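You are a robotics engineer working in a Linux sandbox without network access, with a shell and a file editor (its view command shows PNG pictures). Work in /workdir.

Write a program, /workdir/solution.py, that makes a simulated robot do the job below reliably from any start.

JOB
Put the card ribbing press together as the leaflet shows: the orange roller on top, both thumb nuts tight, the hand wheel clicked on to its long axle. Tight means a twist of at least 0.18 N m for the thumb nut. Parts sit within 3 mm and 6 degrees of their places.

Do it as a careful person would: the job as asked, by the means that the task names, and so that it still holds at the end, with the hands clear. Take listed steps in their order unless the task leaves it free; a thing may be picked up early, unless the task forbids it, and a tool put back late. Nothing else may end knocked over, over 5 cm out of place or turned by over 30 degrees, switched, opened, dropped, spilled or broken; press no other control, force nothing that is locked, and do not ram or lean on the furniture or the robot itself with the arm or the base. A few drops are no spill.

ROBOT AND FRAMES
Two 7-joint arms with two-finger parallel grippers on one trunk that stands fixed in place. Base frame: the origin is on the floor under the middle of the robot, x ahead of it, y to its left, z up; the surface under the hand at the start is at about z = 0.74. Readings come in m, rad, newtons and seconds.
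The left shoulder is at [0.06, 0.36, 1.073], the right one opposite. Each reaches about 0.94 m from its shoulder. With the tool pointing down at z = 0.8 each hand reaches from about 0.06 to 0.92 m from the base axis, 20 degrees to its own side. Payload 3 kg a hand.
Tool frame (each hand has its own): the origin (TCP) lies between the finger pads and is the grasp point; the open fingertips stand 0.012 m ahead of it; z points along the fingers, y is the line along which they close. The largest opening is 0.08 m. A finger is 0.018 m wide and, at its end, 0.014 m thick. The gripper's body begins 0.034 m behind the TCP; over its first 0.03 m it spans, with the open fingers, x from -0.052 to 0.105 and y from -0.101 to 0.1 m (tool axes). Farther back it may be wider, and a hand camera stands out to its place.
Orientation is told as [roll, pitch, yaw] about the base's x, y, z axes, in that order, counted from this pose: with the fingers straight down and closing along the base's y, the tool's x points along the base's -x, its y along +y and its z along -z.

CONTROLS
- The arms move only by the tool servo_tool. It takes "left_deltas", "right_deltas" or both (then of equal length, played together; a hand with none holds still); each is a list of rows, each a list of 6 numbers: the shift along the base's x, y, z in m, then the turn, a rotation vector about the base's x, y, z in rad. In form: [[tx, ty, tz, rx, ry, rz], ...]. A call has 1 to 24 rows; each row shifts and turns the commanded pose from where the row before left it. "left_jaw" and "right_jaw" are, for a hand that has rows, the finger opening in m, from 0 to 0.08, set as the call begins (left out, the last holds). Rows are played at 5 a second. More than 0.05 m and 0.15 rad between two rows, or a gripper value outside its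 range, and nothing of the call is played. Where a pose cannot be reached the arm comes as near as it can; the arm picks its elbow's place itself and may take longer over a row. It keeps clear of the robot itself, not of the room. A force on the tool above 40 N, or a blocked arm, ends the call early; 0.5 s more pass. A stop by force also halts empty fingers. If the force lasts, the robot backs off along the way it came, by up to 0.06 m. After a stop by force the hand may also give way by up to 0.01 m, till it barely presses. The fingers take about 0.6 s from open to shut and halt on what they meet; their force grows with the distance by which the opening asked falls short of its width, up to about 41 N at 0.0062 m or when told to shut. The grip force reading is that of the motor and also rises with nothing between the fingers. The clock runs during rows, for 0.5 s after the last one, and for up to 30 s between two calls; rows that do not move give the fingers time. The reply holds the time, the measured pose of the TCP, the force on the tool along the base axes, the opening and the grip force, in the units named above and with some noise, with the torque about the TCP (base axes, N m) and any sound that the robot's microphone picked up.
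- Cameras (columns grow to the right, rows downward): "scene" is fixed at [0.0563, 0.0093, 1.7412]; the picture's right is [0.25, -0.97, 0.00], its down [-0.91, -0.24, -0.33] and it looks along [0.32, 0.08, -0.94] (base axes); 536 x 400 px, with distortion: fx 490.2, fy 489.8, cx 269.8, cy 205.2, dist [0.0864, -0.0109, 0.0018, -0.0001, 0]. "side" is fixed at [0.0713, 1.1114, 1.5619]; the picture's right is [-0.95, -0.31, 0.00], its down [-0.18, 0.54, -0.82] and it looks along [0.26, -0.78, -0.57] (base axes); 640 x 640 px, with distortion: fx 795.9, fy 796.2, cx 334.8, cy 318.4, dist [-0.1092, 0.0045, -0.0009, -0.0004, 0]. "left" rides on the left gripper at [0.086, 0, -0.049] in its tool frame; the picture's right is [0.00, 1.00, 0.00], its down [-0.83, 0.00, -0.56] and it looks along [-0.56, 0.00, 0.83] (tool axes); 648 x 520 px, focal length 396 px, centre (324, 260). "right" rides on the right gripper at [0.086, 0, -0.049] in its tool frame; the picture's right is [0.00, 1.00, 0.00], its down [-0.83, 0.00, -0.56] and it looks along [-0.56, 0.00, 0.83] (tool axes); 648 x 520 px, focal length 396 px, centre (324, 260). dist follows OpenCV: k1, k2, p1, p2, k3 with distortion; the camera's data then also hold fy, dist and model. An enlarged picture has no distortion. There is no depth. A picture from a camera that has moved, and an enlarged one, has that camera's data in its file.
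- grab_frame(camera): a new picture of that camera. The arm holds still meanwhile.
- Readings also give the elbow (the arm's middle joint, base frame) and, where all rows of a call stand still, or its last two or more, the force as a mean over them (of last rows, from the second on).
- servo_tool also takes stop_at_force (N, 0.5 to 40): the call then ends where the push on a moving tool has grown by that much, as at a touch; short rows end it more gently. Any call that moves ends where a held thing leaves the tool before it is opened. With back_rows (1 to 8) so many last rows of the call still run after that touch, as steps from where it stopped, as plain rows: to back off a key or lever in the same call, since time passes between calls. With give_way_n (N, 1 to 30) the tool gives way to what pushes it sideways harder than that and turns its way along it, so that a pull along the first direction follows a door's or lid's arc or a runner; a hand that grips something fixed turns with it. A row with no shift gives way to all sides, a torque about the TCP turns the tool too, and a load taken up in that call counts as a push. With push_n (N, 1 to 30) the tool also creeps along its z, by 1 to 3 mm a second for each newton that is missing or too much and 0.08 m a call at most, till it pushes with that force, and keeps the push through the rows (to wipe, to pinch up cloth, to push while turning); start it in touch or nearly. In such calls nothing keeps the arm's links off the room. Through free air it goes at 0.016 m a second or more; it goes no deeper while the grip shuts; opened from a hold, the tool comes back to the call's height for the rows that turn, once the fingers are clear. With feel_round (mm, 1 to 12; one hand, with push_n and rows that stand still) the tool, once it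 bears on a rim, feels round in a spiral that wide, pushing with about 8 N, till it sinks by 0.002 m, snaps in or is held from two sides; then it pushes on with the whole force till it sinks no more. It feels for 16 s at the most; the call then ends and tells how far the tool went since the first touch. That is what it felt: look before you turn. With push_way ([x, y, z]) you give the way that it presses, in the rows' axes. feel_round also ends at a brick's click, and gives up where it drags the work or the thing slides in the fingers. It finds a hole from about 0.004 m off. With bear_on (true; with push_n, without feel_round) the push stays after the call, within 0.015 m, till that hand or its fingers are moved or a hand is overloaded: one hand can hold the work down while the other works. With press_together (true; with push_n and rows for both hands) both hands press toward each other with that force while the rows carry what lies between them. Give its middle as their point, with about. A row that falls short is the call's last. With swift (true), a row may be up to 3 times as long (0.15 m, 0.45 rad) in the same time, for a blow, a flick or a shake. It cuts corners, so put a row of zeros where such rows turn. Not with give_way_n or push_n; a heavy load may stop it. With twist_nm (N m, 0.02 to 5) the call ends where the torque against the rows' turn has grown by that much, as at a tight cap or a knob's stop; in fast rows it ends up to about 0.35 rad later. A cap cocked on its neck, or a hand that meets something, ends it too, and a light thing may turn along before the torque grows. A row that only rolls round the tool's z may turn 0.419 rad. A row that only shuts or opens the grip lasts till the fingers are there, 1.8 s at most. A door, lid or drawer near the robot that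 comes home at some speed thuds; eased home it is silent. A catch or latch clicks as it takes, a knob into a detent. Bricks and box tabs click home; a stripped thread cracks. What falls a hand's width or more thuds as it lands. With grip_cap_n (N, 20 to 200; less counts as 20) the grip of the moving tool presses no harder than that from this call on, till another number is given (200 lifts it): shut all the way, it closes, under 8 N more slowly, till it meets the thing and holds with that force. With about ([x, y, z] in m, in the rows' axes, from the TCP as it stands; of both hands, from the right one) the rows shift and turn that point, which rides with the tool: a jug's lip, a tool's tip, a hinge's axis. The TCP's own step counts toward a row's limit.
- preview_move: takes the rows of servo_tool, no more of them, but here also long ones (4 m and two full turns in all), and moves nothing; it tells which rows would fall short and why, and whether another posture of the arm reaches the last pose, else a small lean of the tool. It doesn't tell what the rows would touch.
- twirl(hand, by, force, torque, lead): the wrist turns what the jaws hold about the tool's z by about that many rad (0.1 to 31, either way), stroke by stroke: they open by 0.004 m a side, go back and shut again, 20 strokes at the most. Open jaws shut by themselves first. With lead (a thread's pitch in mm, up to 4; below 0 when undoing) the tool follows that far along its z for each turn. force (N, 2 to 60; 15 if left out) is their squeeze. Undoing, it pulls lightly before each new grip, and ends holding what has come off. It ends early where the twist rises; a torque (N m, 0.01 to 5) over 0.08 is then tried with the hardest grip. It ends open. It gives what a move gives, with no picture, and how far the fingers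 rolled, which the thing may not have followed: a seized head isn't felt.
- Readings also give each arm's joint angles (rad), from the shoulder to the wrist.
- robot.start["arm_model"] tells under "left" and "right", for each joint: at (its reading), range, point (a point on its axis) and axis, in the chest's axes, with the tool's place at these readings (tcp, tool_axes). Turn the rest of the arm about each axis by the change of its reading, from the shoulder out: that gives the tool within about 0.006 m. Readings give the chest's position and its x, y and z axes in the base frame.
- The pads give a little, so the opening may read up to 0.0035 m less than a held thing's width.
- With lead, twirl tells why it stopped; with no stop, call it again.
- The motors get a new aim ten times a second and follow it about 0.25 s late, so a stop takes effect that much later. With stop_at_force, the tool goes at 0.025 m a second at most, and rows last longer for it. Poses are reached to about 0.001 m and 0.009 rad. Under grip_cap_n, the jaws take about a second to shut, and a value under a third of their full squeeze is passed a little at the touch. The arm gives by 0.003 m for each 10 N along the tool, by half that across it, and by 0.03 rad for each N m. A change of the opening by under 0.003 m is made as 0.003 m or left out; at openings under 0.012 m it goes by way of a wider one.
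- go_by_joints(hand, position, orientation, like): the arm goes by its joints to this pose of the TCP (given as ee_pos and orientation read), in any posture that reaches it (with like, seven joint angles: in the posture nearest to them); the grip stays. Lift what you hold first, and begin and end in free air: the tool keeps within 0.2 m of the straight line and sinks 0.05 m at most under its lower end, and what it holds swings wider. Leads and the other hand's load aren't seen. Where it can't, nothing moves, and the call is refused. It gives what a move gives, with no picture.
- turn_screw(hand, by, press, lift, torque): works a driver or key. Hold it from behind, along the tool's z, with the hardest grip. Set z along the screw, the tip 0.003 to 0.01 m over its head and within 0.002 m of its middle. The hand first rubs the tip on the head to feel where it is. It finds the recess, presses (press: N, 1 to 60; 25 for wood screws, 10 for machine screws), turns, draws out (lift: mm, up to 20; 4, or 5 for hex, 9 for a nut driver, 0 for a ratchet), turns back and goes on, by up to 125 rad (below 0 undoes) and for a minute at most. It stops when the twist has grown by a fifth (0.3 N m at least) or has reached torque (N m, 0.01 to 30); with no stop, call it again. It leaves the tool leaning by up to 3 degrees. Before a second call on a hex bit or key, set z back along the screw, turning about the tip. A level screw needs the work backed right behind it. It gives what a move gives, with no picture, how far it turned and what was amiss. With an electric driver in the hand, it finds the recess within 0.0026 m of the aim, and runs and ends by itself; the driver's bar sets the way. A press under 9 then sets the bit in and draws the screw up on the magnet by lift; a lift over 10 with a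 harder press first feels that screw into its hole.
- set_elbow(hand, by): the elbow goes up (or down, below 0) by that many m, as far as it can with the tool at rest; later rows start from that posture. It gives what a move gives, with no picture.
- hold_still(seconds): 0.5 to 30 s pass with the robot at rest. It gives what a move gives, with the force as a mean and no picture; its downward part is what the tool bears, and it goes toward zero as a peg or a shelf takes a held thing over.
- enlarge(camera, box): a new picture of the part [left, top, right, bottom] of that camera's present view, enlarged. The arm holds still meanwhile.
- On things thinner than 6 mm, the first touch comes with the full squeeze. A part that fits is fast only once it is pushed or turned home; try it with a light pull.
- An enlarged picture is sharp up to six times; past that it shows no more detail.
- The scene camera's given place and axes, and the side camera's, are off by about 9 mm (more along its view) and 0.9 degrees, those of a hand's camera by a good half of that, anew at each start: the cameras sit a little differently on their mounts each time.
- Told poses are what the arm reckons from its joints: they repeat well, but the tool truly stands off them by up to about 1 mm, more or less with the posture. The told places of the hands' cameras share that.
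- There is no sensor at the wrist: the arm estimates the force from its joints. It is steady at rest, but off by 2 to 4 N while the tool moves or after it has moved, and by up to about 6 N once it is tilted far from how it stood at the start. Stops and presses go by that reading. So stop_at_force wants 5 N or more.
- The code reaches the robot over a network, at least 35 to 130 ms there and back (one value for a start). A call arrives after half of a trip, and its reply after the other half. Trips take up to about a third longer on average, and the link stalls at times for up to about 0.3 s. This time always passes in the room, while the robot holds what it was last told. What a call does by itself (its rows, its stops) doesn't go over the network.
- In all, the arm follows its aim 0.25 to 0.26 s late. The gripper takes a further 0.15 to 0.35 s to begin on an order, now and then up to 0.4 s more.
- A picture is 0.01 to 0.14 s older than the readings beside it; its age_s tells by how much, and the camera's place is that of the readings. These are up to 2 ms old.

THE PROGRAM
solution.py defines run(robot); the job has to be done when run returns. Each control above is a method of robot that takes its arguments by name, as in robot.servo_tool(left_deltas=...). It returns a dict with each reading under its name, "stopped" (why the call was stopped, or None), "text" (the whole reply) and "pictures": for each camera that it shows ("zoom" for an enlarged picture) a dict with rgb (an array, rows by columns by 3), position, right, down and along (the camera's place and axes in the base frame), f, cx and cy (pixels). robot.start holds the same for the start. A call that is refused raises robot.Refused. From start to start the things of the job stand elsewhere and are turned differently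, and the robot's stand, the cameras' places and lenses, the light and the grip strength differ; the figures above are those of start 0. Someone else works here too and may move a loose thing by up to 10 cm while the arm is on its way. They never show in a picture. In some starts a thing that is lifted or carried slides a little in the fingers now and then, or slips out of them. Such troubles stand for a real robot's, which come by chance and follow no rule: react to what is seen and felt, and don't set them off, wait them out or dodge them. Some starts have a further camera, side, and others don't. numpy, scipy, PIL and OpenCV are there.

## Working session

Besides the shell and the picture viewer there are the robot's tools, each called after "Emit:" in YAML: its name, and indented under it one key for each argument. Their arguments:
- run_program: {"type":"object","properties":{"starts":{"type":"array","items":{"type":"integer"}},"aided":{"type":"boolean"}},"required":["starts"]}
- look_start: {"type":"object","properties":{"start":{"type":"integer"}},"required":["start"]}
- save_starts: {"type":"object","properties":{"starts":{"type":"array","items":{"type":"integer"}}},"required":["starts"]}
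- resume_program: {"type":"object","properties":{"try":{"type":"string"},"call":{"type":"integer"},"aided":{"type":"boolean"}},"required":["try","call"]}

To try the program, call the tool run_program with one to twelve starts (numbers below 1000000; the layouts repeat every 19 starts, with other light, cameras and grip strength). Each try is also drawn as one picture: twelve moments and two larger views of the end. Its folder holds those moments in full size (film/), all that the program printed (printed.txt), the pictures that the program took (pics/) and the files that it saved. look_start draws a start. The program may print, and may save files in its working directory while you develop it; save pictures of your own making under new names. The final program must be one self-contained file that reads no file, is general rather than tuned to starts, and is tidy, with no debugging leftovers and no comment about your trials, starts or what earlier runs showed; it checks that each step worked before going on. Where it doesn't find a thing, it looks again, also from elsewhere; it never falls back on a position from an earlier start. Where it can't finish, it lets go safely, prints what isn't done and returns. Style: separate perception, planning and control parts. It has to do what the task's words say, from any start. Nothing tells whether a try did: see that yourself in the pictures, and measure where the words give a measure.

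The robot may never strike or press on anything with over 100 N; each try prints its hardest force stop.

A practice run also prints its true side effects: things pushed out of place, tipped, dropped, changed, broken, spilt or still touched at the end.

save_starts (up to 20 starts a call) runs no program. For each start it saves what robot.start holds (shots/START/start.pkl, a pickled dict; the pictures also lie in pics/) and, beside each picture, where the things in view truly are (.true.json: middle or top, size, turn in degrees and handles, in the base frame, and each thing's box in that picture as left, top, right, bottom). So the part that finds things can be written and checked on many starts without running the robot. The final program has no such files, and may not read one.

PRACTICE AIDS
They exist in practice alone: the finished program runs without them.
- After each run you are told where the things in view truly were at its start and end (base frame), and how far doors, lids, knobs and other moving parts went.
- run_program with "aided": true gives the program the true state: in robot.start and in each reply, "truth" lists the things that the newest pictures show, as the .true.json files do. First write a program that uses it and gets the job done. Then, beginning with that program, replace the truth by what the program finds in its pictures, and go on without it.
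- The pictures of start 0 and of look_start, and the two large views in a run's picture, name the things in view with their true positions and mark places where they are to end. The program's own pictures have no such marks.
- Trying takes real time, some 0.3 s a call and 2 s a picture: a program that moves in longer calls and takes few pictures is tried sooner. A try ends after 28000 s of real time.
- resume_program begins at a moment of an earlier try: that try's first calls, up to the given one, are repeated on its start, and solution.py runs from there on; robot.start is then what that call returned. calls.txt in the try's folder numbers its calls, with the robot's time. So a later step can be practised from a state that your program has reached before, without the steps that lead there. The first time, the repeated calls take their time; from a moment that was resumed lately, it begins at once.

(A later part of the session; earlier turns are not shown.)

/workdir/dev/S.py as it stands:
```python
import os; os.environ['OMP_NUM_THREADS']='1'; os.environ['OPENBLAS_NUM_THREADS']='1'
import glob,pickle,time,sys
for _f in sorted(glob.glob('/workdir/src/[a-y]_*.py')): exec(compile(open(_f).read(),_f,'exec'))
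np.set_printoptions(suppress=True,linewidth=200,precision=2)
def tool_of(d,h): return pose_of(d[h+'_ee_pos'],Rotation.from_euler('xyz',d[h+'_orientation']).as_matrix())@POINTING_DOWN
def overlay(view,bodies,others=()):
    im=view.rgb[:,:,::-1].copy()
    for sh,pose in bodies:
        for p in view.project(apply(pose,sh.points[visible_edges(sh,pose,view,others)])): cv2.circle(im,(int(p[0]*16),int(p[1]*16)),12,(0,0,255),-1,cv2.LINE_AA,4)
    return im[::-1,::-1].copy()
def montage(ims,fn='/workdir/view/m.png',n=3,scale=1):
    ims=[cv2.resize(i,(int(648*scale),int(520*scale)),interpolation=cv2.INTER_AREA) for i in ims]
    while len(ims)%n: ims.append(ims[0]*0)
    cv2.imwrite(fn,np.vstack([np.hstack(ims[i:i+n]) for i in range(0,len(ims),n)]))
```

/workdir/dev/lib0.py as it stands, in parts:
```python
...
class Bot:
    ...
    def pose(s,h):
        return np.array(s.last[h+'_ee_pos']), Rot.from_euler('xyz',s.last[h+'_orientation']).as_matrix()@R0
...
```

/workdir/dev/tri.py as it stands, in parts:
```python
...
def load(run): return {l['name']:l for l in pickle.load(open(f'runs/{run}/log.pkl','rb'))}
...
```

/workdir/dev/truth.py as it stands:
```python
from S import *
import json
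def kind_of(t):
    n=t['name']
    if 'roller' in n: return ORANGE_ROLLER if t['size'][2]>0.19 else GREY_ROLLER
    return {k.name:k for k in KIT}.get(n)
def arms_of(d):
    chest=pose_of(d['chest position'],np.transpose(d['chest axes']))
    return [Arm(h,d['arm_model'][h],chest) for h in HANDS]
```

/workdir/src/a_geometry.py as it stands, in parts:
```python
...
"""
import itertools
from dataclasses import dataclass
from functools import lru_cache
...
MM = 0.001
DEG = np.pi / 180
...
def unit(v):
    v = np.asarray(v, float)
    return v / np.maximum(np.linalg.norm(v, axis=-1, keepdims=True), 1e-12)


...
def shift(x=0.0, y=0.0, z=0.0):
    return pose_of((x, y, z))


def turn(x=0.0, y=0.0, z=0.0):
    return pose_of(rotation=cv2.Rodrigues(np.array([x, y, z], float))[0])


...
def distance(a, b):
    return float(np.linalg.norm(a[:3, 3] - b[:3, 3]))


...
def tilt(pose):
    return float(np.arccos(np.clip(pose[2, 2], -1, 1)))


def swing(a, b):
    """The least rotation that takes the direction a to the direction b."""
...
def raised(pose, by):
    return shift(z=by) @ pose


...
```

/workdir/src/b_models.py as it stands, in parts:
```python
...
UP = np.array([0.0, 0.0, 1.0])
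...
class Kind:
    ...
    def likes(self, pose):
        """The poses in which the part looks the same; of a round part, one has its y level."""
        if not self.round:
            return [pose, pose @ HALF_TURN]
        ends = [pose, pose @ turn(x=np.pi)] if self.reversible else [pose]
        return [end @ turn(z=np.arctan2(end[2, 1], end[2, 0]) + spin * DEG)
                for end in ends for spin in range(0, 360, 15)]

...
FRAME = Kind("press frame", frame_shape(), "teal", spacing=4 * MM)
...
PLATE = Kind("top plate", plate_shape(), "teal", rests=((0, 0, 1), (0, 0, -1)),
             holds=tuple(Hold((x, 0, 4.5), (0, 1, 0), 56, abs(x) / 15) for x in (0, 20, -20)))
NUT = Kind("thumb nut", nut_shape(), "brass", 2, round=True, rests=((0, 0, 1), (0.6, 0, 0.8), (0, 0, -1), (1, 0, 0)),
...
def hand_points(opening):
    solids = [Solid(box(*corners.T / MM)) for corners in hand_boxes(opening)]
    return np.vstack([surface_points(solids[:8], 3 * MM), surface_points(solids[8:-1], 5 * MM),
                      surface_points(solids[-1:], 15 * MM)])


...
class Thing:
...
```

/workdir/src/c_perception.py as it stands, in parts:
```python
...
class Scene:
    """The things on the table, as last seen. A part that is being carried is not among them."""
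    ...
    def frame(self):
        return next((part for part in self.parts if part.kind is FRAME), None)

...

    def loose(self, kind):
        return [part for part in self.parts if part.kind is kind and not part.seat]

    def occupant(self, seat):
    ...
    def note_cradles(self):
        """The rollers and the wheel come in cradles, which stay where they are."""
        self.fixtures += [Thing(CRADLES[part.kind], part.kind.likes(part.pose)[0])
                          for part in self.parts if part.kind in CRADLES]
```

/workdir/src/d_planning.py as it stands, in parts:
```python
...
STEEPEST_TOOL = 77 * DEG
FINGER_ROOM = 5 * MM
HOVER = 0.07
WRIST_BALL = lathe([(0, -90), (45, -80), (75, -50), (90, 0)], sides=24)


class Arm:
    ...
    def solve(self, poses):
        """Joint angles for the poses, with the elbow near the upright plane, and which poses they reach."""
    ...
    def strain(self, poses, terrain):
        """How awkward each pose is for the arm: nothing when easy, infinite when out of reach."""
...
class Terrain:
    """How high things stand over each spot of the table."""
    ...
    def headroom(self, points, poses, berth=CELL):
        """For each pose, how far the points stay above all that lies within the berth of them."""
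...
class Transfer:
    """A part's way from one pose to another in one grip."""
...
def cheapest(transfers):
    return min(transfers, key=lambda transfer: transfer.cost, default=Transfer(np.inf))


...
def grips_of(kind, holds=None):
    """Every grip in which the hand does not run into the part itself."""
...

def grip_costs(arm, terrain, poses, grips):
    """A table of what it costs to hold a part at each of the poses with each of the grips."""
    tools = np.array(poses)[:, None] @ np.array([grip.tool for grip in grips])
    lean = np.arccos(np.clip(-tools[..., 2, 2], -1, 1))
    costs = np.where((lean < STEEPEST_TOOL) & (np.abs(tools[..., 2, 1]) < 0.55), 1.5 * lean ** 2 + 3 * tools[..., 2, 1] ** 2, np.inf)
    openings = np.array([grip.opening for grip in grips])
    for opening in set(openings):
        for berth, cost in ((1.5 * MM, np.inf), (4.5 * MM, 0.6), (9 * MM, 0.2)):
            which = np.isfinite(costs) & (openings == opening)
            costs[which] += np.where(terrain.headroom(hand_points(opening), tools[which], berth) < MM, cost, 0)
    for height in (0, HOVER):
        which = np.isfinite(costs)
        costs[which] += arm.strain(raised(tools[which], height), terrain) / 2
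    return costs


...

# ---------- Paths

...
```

```bash
cd /workdir; python - <<'E'
p='src/d_planning.py'; s=open(p).read()
a=s.index("def grip_costs("); b=s.index("# ---------- Paths")
s=s[:a]+'''def grip_costs(arms, terrain, poses, grips):
    """What it costs to hold a part: a table by arm, pose of the part and grip."""
    tools = np.array(poses)[:, None] @ np.array([grip.tool for grip in grips])
    lean, slant = np.arccos(np.clip(-tools[..., 2, 2], -1, 1)), np.abs(tools[..., 2, 1])
    costs = np.where((lean < STEEPEST_TOOL) & (slant < 0.55), 1.5 * lean ** 2 + 3 * slant ** 2, np.inf)
    openings = np.array([grip.opening for grip in grips])
    for opening in set(openings):
        for berth, cost in ((1.5 * MM, np.inf), (4.5 * MM, 0.6), (9 * MM, 0.2)):
            which = np.isfinite(costs) & (openings == opening)
            costs[which] += np.where(terrain.headroom(hand_points(opening), tools[which], berth) < MM, cost, 0)
    costs = np.array([costs] * len(arms))
    for (arm, table), height in itertools.product(zip(arms, costs), (0, HOVER)):
        which = np.isfinite(table)
        table[which] += arm.strain(raised(tools[which], height), terrain) / 2
    return costs


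def seat_costs(arms, terrain, frame, seats):
    """Where a part may be let go, as (pose, seat, slide), and the table of costs for these."""
    grips = grips_of(seats[0].kind)
    targets = [(raised(like, slide * MM), seat, slide * MM)
               for seat in seats for slide in seat.slides for like in seat.kind.likes(frame @ seat.pose)]
    costs = grip_costs(arms, terrain, [pose for pose, _, _ in targets], grips)
    costs += [[3 * slide / seat.depth] for _, seat, slide in targets]
    return targets, costs + [0 if grip.hold.for_seating else np.inf for grip in grips]


def pick_costs(arms, terrain, part):
    sources, grips = part.kind.likes(part.pose), grips_of(part.kind)
    return sources, grip_costs(arms, terrain, sources, grips) + [grip.cost for grip in grips]


def best_transfer(arms, terrain, part, targets, leaving):
    """The best way to bring the part to one of the targets, given the costs of leaving it there."""
    sources, taking = pick_costs(arms, terrain, part)
    total = taking.min(axis=1) + leaving.min(axis=1, initial=np.inf)
    a, g = np.unravel_index(total.argmin(), total.shape)
    if not np.isfinite(total[a, g]):
        return Transfer(np.inf)
    return Transfer(total[a, g], arms[a], part, grips_of(part.kind)[g], sources[taking[a, :, g].argmin()],
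                    *targets[leaving[a, :, g].argmin()])


def free_spots(scene, terrain, kind, count):
    """Places on the board with room for a part, roomiest and handiest for both arms first."""
    taken = np.abs(terrain.heights - scene.floor) > MM
    room, elbow_room = (cv2.distanceTransform(np.uint8(~mask), cv2.DIST_L2, 5)[::10, ::10] * terrain.CELL
                        for mask in (taken, terrain.heights > scene.floor + 0.045))
    enough = room > 0.5 * kind.shape.radius + 0.01
    places = terrain.CORNER + np.argwhere(enough) * 10 * terrain.CELL
    merit = (np.minimum(room[enough], 0.1) + np.minimum(elbow_room[enough], 0.12)
             - 0.2 * np.linalg.norm(places - (0.5, 0), axis=1))
    spots = []
    for place in places[np.argsort(-merit)]:
        if len(spots) < count and all(np.linalg.norm(place - spot) > 0.06 for spot in spots):
            spots.append(place)
    return spots


def resting_poses(scene, terrain, kind, rests):
    """Poses at which a part can be put down on the board with one of these sides up."""
    poses = []
    for spot, rest in itertools.product(free_spots(scene, terrain, kind, 8), rests):
        lying = swing(unit(rest), UP)
        height = scene.floor - (kind.shape.corners @ lying[2, :3]).min()
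        yaws = range(0, 360, 45) if rest[2] == 0 else [0] if kind.round else range(0, 180, 30)
        poses += [shift(*spot, height) @ turn(z=yaw * DEG) @ lying for yaw in yaws]
    return [pose for pose, room in zip(poses, terrain.headroom(kind.cloud, poses, 9 * MM)) if room > -MM]


def plan_stopover(arms, scene, terrain, part, seating, rests):
    """The best way to put a part down so that it can be seated after one or two new grips."""
    kind, grips = part.kind, grips_of(part.kind)
    places = resting_poses(scene, terrain, kind, rests)
    if not places:
        return Transfer(np.inf)
    poses = [like for place in places for like in kind.likes(place)]
    holding = grip_costs(arms, terrain, poses, grips).reshape(len(arms), len(places), -1, len(grips))
    onward = seating
    for _ in range(2):
        from_here = (holding + onward[:, None, None] + [grip.cost for grip in grips]).min(axis=(0, 2, 3))
        leaving = holding + STOPOVER_COST + from_here[:, None, None]
        onward = np.minimum(seating, leaving.min(axis=(1, 2)))
    return best_transfer(arms, terrain, part, [(pose,) for pose in poses], leaving.reshape(len(arms), -1, len(grips)))


def plan_setting_aside(arms, scene, part):
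    """The best way to move a part to where it is easy to take later."""
    anyhow = np.zeros((len(arms), len(grips_of(part.kind))))
    return plan_stopover(arms, scene, Terrain(scene, [part]), part, anyhow, part.kind.rests[:1])


def can_take(arms, scene, part, without=()):
    return pick_costs(arms, Terrain(scene, [part, *without]), part)[1].min() < AWKWARD


def plan_transfer(arms, scene, parts, seats, seating_arms=None):
    """The next move toward filling one of the seats with one of the parts.

    A part goes straight there if that is easy, else by a stopover; failing that, a neighbour makes room.
    """
    barred = [[[0 if arm in (seating_arms or arms) else np.inf]] for arm in arms]
    targets, seating = seat_costs(arms, Terrain(scene, parts), scene.frame.pose, seats)
    seating = seating + barred
    terrains = {part: Terrain(scene, [part]) for part in parts}
    best = cheapest(best_transfer(arms, terrains[part], part, targets, seating) for part in parts)
    sides = [rest for rest in seats[0].kind.rests if 1 in rest]
    for rests, bearable in ((sides[:1], AWKWARD), (sides, 100)):
        if best.cost > bearable:
            best = cheapest([best] + [plan_stopover(arms, scene, terrains[part], part, seating.min(axis=1), rests)
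                                      for part in parts])
    if np.isfinite(best.cost):
        return best
    return cheapest(plan_setting_aside(arms, scene, other) for part in parts for other in scene.loose()
                    if other is not part and distance(other.pose, part.pose) < 0.22
                    and not can_take(arms, scene, part) and can_take(arms, scene, part, [other]))


def parts_shut_in(arms, scene, seats):
    """The loose parts that could be taken now, but hardly once the seats are filled."""
    later = scene.with_filled(seats)
    return [part for part in scene.loose() if distance(part.pose, scene.frame.pose) < 0.24
            and part.kind is not seats[0].kind and not can_take(arms, later, part, scene.loose())
            and can_take(arms, scene, part)]


'''+s[b:]
s=s.replace("HOVER = 0.07\n","HOVER = 0.07\nSTOPOVER_COST = 2.0\nAWKWARD = 3.5\n")
open(p,'w').write(s)
p='src/c_perception.py'; s=open(p).read()
s=s.replace('''    def loose(self, kind):
        return [part for part in self.parts if part.kind is kind and not part.seat]
''','''    def loose(self, kind=None):
        return [part for part in self.parts if kind in (None, part.kind) and part.kind is not FRAME and not part.seat]

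    def with_filled(self, seats):
        """The scene as it will be with these seats filled too."""
        later = copy.copy(self)
        later.parts = self.parts + [Thing(seat.kind, self.frame.pose @ seat.pose, seat) for seat in seats]
        return later
''')
open(p,'w').write(s)
p='src/a_geometry.py'; s=open(p).read()
s=s.replace("import itertools\n","import copy\nimport itertools\n")
open(p,'w').write(s)
p='src/b_models.py'; s=open(p).read()
s=s.replace("abs(x) / 15) for x in (0, 20, -20)","abs(x) / 30) for x in (0, 20, -20, 45, -45)")
open(p,'w').write(s)
p='dev/t_plan.py'; s=open(p).read()
s=s.replace("        tries=0\n","""        tries=0
        for part in parts_shut_in(arms,sc,seats):
            tr=plan_setting_aside(arms,sc,part); print('  STOP aside',part.kind.name,tr.cost,part.position,tr.target[:3,3] if tr.arm else None)
            if tr.arm: part.pose=tr.target
""")
open(p,'w').write(s)
E
python dev/t_plan.py | awk '/==|NO PLAN|STOP/ || $3+0>1.5'
```

```text
== start 3 frame [0.64 0.05 0.75] 73
  bearing block  10.0 left  hold (-9, 0, -8) tilt 30 60 slide 0 STOPOVER [0.65 0.33 0.76] 10.2s
  bearing block  4.8 left  hold (-9, 0, 8) tilt 30 60 slide 0 STOPOVER [0.65 0.27 0.76] 3.4s
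  thumb nut      2.8 right hold (0, 0, 4.5) tilt 3 0 slide 0 STOPOVER [ 0.58 -0.17  0.76] 4.2s
  top plate      1.8 left  hold (45, 0, 4.5) tilt 15 15 slide 0  0.2s
== start 4 frame [ 0.6  -0.06  0.75] 87
  NO PLAN feed platform
  NO PLAN orange roller
== start 5 frame [0.56 0.06 0.75] -2
  bearing block  2.0 right hold (0, 0, 7) tilt 15 15 slide 30  0.5s
  grey roller    2.2 left  hold (0, 0, -10) tilt 15 15 slide 4  0.5s
  bearing block  7.4 right hold (9, 0, 8) tilt 2 0 slide 0 STOPOVER [0.53 0.26 0.76] 11.5s
  bearing block  4.8 right hold (9, 0, 8) tilt 30 60 slide 0 STOPOVER [0.53 0.26 0.76] 3.4s
  top plate      1.7 left  hold (45, 0, 4.5) tilt 0 0 slide 0  0.2s
== start 7 frame [ 0.73 -0.08  0.75] 83
== start 8 frame [ 0.7  -0.11  0.75] 79
== start 10 frame [0.51 0.11 0.75] 74
  bearing block  2.7 right hold (-9, 0, 8) tilt 6 15 slide 0 STOPOVER [ 0.49 -0.1   0.76] 3.5s
  top plate      1.9 left  hold (45, 0, 4.5) tilt 15 15 slide 0  0.2s
  thumb nut      1.6 right hold (0, 0, 4.5) tilt 13 30 slide 0  0.3s
== start 12 frame [ 0.59 -0.22  0.75] 91
  NO PLAN feed platform
== start 13 frame [ 0.63 -0.02  0.75] 8
== start 16 frame [0.59 0.07 0.75] 8
  bearing block  1.6 left  hold (0, 0, 7) tilt 1 0 slide 30  0.5s
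  feed platform  2.1 left  hold (54.2, 8, 26.5) tilt 9 60 slide 0  0.3s
  top plate      2.5 right hold (45, 0, 4.5) tilt 30 30 slide 0  0.2s
== start 17 frame [0.55 0.06 0.75] 110
  bearing block  1.6 left  hold (0, 0, 7) tilt 8 15 slide 26  0.4s
  bearing block  2.7 right hold (9, 0, 8) tilt 7 15 slide 0 STOPOVER [ 0.54 -0.15  0.76] 3.6s
  NO PLAN bearing block
  top plate      1.7 left  hold (45, 0, 4.5) tilt 1 0 slide 0  0.2s
```

```bash
cd /workdir; cat > dev/t12.py <<'E'
from truth import *
d=pickle.load(open('shots/0/start.pkl','rb')); arms=arms_of(d)
SC=pickle.load(open('dev/scenes.pkl','rb'))
K={k.name:k for k in KIT}
board,leaf,parts=SC[12]
sc=Scene(board,leaf); sc.parts=[Thing(K[n],p) for n,p in parts]; sc.note_cradles()
p=[x for x in sc.loose(PLATFORM) if tilt(x.pose)>1][0]; print(p.pose,leaf,sc.frame.position)
T=Terrain(sc,[p])
for g in grips_of(PLATFORM):
    t=p.pose@g.tool
    if t[2,2]<-0.2 and g.cost-g.hold.cost<0.1:
        j,r=arms[1].solve(t[None])
        print(g.hold.point,t[:3,2],t[:3,0],'room %.0f'%(T.headroom(hand_points(g.opening),t[None])[0]*1000),arms[1].strain(t[None],T),j[0],r)
h=np.clip((Terrain(sc).heights-0.73)/0.15,0,1)*255
cv2.imwrite('view/m.png',cv2.applyColorMap(np.uint8(h[::-1,::-1]),cv2.COLORMAP_JET))
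E
python dev/t12.py | head -70
```

```text
[[-0.37 -0.28  0.89  0.74]
 [ 0.93 -0.12  0.35 -0.38]
 [ 0.01  0.95  0.3   0.76]
 [ 0.    0.    0.    1.  ]] [[ 1.   -0.02  0.    0.72]
 [ 0.02  1.   -0.   -0.06]
 [-0.    0.    1.    0.74]
 [ 0.    0.    0.    1.  ]] [ 0.59 -0.22  0.75]
(0, 0, 17) [-0.89  0.41 -0.21] [-0.37 -0.9  -0.22] room -103 [inf] [-0.22  1.71  0.24  0.13  0.23  2.49 -1.27] [False]
(0, 0, 17) [-0.95  0.16 -0.26] [-0.12 -0.98 -0.16] room -99 [inf] [-0.09  1.65  0.08  0.17  0.08  2.51 -1.55] [False]
(0, 0, 17) [-0.95 -0.1  -0.29] [ 0.13 -0.99 -0.09] room -96 [inf] [ 0.04  1.66 -0.07  0.14 -0.06  2.5  -1.82] [False]
(0, 0, 17) [-0.89 -0.35 -0.3 ] [ 0.37 -0.93 -0.01] room -284 [inf] [ 0.15  1.65 -0.2   0.21 -0.2   2.4  -2.04] [False]
(0, 0, 17) [-0.76 -0.58 -0.29] [ 0.59 -0.81  0.07] room -287 [inf] [ 0.23  1.77 -0.39  0.04 -0.28  2.35 -2.26] [False]
(0, 0, 17) [-0.58 -0.77 -0.27] [ 0.76 -0.63  0.14] room -286 [inf] [ 0.38  1.49 -0.37  0.64 -0.43  1.99 -2.23] [False]
(0, 0, 17) [-0.37 -0.9  -0.22] [ 0.89 -0.41  0.21] room -286 [inf] [ 0.42  1.56 -0.41  0.59 -0.58  1.87 -2.29] [False]
(0, 0, 17) [-0.37 -0.9  -0.22] [-0.89  0.41 -0.21] room -285 [inf] [ 0.42  1.56 -0.41  0.59 -0.58  1.87  0.85] [False]
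(0, 0, 17) [-0.58 -0.77 -0.27] [-0.76  0.63 -0.14] room -287 [inf] [ 0.38  1.49 -0.37  0.64 -0.43  1.99  0.91] [False]
(0, 0, 17) [-0.76 -0.58 -0.29] [-0.59  0.81 -0.07] room -287 [inf] [ 0.23  1.77 -0.39  0.04 -0.28  2.35  0.89] [False]
(0, 0, 17) [-0.89 -0.35 -0.3 ] [-0.37  0.93  0.01] room -285 [inf] [ 0.15  1.65 -0.2   0.21 -0.2   2.4   1.1 ] [False]
(0, 0, 17) [-0.95 -0.1  -0.29] [-0.13  0.99  0.09] room -173 [inf] [ 0.04  1.66 -0.07  0.14 -0.06  2.5   1.32] [False]
(0, 0, 17) [-0.95  0.16 -0.26] [0.12 0.98 0.16] room -189 [inf] [-0.09  1.65  0.08  0.17  0.08  2.51  1.59] [False]
(0, 0, 17) [-0.89  0.41 -0.21] [0.37 0.9  0.22] room -103 [inf] [-0.22  1.71  0.24  0.13  0.23  2.49  1.87] [False]
(0, 0, -19) [ 0.91  0.36 -0.22] [-0.2  -0.07 -0.98] room -83 [inf] [-0.97  1.56  0.76  1.82 -0.92 -0.74 -0.59] [ True]
(0, 0, -19) [ 0.82  0.33 -0.46] [-0.43 -0.16 -0.89] room -62 [inf] [-0.92  1.33  0.76  1.98 -0.51 -0.6  -0.76] [ True]
(0, 0, -19) [ 0.68  0.28 -0.68] [-0.63 -0.24 -0.74] room -36 [inf] [-0.77  1.09  0.67  2.03 -0.17 -0.42 -0.78] [ True]
(0, 0, -19) [ 0.5   0.21 -0.84] [-0.79 -0.31 -0.54] room -6 [0.13] [-0.52  0.88  0.48  2.    0.12 -0.14 -0.78] [ True]
(0, 0, -19) [ 0.28  0.12 -0.95] [-0.89 -0.35 -0.3 ] room 6 [0.02] [-0.2   0.78  0.16  1.9   0.17  0.2  -0.64] [ True]
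(0, 0, -19) [ 0.04  0.03 -1.  ] [-0.93 -0.37 -0.04] room 8 [0.] [-0.06  0.8   0.02  1.73  0.03  0.57 -0.45] [ True]
(0, 0, -19) [ 0.04  0.03 -1.  ] [0.93 0.37 0.04] room 8 [inf] [-0.06  0.8   0.02  1.73  0.03  0.57 -3.59] [ True]
(0, 0, -19) [ 0.28  0.12 -0.95] [0.89 0.35 0.3 ] room 6 [inf] [-0.2   0.78  0.16  1.9   0.17  0.2  -3.78] [ True]
(0, 0, -19) [ 0.5   0.21 -0.84] [0.79 0.31 0.54] room -4 [inf] [-0.52  0.88  0.48  2.    0.12 -0.14 -3.93] [ True]
(0, 0, -19) [ 0.68  0.28 -0.68] [0.63 0.24 0.74] room -22 [inf] [-0.77  1.09  0.67  2.03 -0.17 -0.42 -3.92] [ True]
(0, 0, -19) [ 0.82  0.33 -0.46] [0.43 0.16 0.89] room -36 [inf] [-0.92  1.33  0.76  1.98 -0.51 -0.6  -3.9 ] [ True]
(0, 0, -19) [ 0.91  0.36 -0.22] [0.2  0.07 0.98] room -71 [inf] [-0.97  1.56  0.76  1.82 -0.92 -0.74 -3.73] [ True]
(54.2, 8, 26.5) [ 0.28  0.12 -0.95] [-0.89 -0.35 -0.3 ] room 29 [0.01] [-0.06  0.76  0.12  1.85  0.14  0.25 -0.49] [ True]
(54.2, 8, 26.5) [ 0.04  0.03 -1.  ] [-0.93 -0.37 -0.04] room 11 [0.] [ 0.04  0.8   0.01  1.66  0.02  0.64 -0.35] [ True]
(54.2, 8, 26.5) [-0.2  -0.07 -0.98] [-0.91 -0.36  0.22] room -69 [0.] [ 0.08  0.92 -0.02  1.38 -0.05  1.05 -0.28] [ True]
(54.2, 8, 26.5) [-0.43 -0.16 -0.89] [-0.82 -0.33  0.46] room -106 [inf] [ 0.11  1.18 -0.03  0.9  -0.09  1.53 -0.27] [ True]
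(54.2, 8, 26.5) [-0.63 -0.24 -0.74] [-0.68 -0.28  0.68] room -164 [inf] [ 0.15  1.35 -0.08  0.6  -0.1   1.9  -0.29] [False]
(54.2, 8, 26.5) [-0.79 -0.31 -0.54] [-0.5  -0.21  0.84] room -206 [inf] [ 0.2   1.24 -0.13  0.86 -0.11  1.97 -0.3 ] [False]
(54.2, 8, 26.5) [-0.89 -0.35 -0.3 ] [-0.28 -0.12  0.95] room -241 [inf] [ 0.2   1.6  -0.17  0.26 -0.16  2.43 -0.38] [False]
(54.2, 8, 26.5) [-0.89 -0.35 -0.3 ] [ 0.28  0.12 -0.95] room -282 [inf] [ 0.2   1.6  -0.17  0.26 -0.16  2.43 -3.53] [False]
(54.2, 8, 26.5) [-0.79 -0.31 -0.54] [ 0.5   0.21 -0.84] room -273 [inf] [ 0.2   1.24 -0.13  0.86 -0.11  1.97 -3.44] [False]
(54.2, 8, 26.5) [-0.63 -0.24 -0.74] [ 0.68  0.28 -0.68] room -242 [inf] [ 0.15  1.35 -0.08  0.6  -0.1   1.9  -3.43] [False]
(54.2, 8, 26.5) [-0.43 -0.16 -0.89] [ 0.82  0.33 -0.46] room -216 [inf] [ 0.11  1.18 -0.03  0.89 -0.09  1.53 -3.41] [ True]
(54.2, 8, 26.5) [-0.2  -0.07 -0.98] [ 0.91  0.36 -0.22] room -183 [0.78] [ 0.08  0.92 -0.02  1.38 -0.05  1.05 -3.42] [ True]
(54.2, 8, 26.5) [ 0.04  0.03 -1.  ] [0.93 0.37 0.04] room -129 [1.07] [ 0.04  0.8   0.01  1.66  0.02  0.64 -3.49] [ True]
(54.2, 8, 26.5) [ 0.28  0.12 -0.95] [0.89 0.35 0.3 ] room -78 [inf] [-0.06  0.76  0.12  1.85  0.14  0.25 -3.63] [ True]
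(54.2, -8, 26.5) [ 0.28  0.12 -0.95] [-0.89 -0.35 -0.3 ] room 11 [0.01] [-0.06  0.81  0.12  1.82  0.13  0.24 -0.49] [ True]
(54.2, -8, 26.5) [ 0.04  0.03 -1.  ] [-0.93 -0.37 -0.04] room -10 [0.] [ 0.04  0.85  0.01  1.63  0.02  0.63 -0.35] [ True]
(54.2, -8, 26.5) [-0.2  -0.07 -0.98] [-0.91 -0.36  0.22] room -100 [0.] [ 0.08  0.97 -0.02  1.33 -0.05  1.05 -0.28] [ True]
(54.2, -8, 26.5) [-0.43 -0.16 -0.89] [-0.82 -0.33  0.46] room -130 [inf] [ 0.11  1.25 -0.04  0.8  -0.09  1.55 -0.27] [ True]
(54.2, -8, 26.5) [-0.63 -0.24 -0.74] [-0.68 -0.28  0.68] room -188 [inf] [ 0.13  1.62 -0.1   0.14 -0.09  2.08 -0.3 ] [False]
(54.2, -8, 26.5) [-0.79 -0.31 -0.54] [-0.5  -0.21  0.84] room -227 [inf] [ 0.2   1.25 -0.13  0.86 -0.1   1.95 -0.29] [False]
(54.2, -8, 26.5) [-0.89 -0.35 -0.3 ] [-0.28 -0.12  0.95] room -259 [inf] [ 0.2   1.65 -0.16  0.21 -0.16  2.43 -0.38] [False]
(54.2, -8, 26.5) [-0.89 -0.35 -0.3 ] [ 0.28  0.12 -0.95] room -306 [inf] [ 0.2   1.65 -0.16  0.21 -0.16  2.43 -3.52] [False]
(54.2, -8, 26.5) [-0.79 -0.31 -0.54] [ 0.5   0.21 -0.84] room -290 [inf] [ 0.2   1.25 -0.13  0.86 -0.1   1.95 -3.43] [False]
(54.2, -8, 26.5) [-0.63 -0.24 -0.74] [ 0.68  0.28 -0.68] room -265 [inf] [ 0.13  1.61 -0.09  0.16 -0.09  2.07 -3.44] [False]
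(54.2, -8, 26.5) [-0.43 -0.16 -0.89] [ 0.82  0.33 -0.46] room -240 [inf] [ 0.11  1.25 -0.04  0.8  -0.09  1.55 -3.41] [ True]
(54.2, -8, 26.5) [-0.2  -0.07 -0.98] [ 0.91  0.36 -0.22] room -207 [0.78] [ 0.08  0.97 -0.02  1.33 -0.05  1.05 -3.42] [ True]
(54.2, -8, 26.5) [ 0.04  0.03 -1.  ] [0.93 0.37 0.04] room -153 [1.05] [ 0.04  0.85  0.01  1.63  0.02  0.63 -3.49] [ True]
(54.2, -8, 26.5) [ 0.28  0.12 -0.95] [0.89 0.35 0.3 ] room -102 [inf] [-0.06  0.81  0.12  1.82  0.13  0.24 -3.63] [ True]
(-54.2, 8, 26.5) [ 0.28  0.12 -0.95] [-0.89 -0.35 -0.3 ] room 19 [0.02] [-0.21  0.86  0.13  1.65  0.17  0.38 -0.66] [ True]
(-54.2, 8, 26.5) [ 0.04  0.03 -1.  ] [-0.93 -0.37 -0.04] room 26 [0.] [-0.1   0.92  0.01  1.43  0.03  0.75 -0.49] [ True]
(-54.2, 8, 26.5) [-0.2  -0.07 -0.98] [-0.91 -0.36  0.22] room 21 [0.01] [-0.05  1.09 -0.03  1.08 -0.06  1.18 -0.41] [ True]
(-54.2, 8, 26.5) [-0.43 -0.16 -0.89] [-0.82 -0.33  0.46] room -19 [inf] [-0.01  1.44 -0.07  0.41 -0.1   1.73 -0.41] [False]
(-54.2, 8, 26.5) [-0.63 -0.24 -0.74] [-0.68 -0.28  0.68] room -117 [inf] [ 0.07  1.19 -0.15  0.89 -0.11  1.7  -0.4 ] [False]
(-54.2, 8, 26.5) [-0.79 -0.31 -0.54] [-0.5  -0.21  0.84] room -183 [inf] [ 0.06  1.65 -0.2   0.09 -0.17  2.25 -0.49] [False]
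(-54.2, 8, 26.5) [-0.89 -0.35 -0.3 ] [-0.28 -0.12  0.95] room -232 [inf] [ 0.11  1.69 -0.26  0.11 -0.23  2.41 -0.58] [False]
(-54.2, 8, 26.5) [-0.89 -0.35 -0.3 ] [ 0.28  0.12 -0.95] room -232 [inf] [ 0.11  1.69 -0.26  0.11 -0.23  2.41 -3.72] [False]
(-54.2, 8, 26.5) [-0.79 -0.31 -0.54] [ 0.5   0.21 -0.84] room -183 [inf] [ 0.06  1.65 -0.2   0.09 -0.17  2.25 -3.64] [False]Exception ignored on flushing sys.stdout:
BrokenPipeError: [Errno 32] Broken pipe
```

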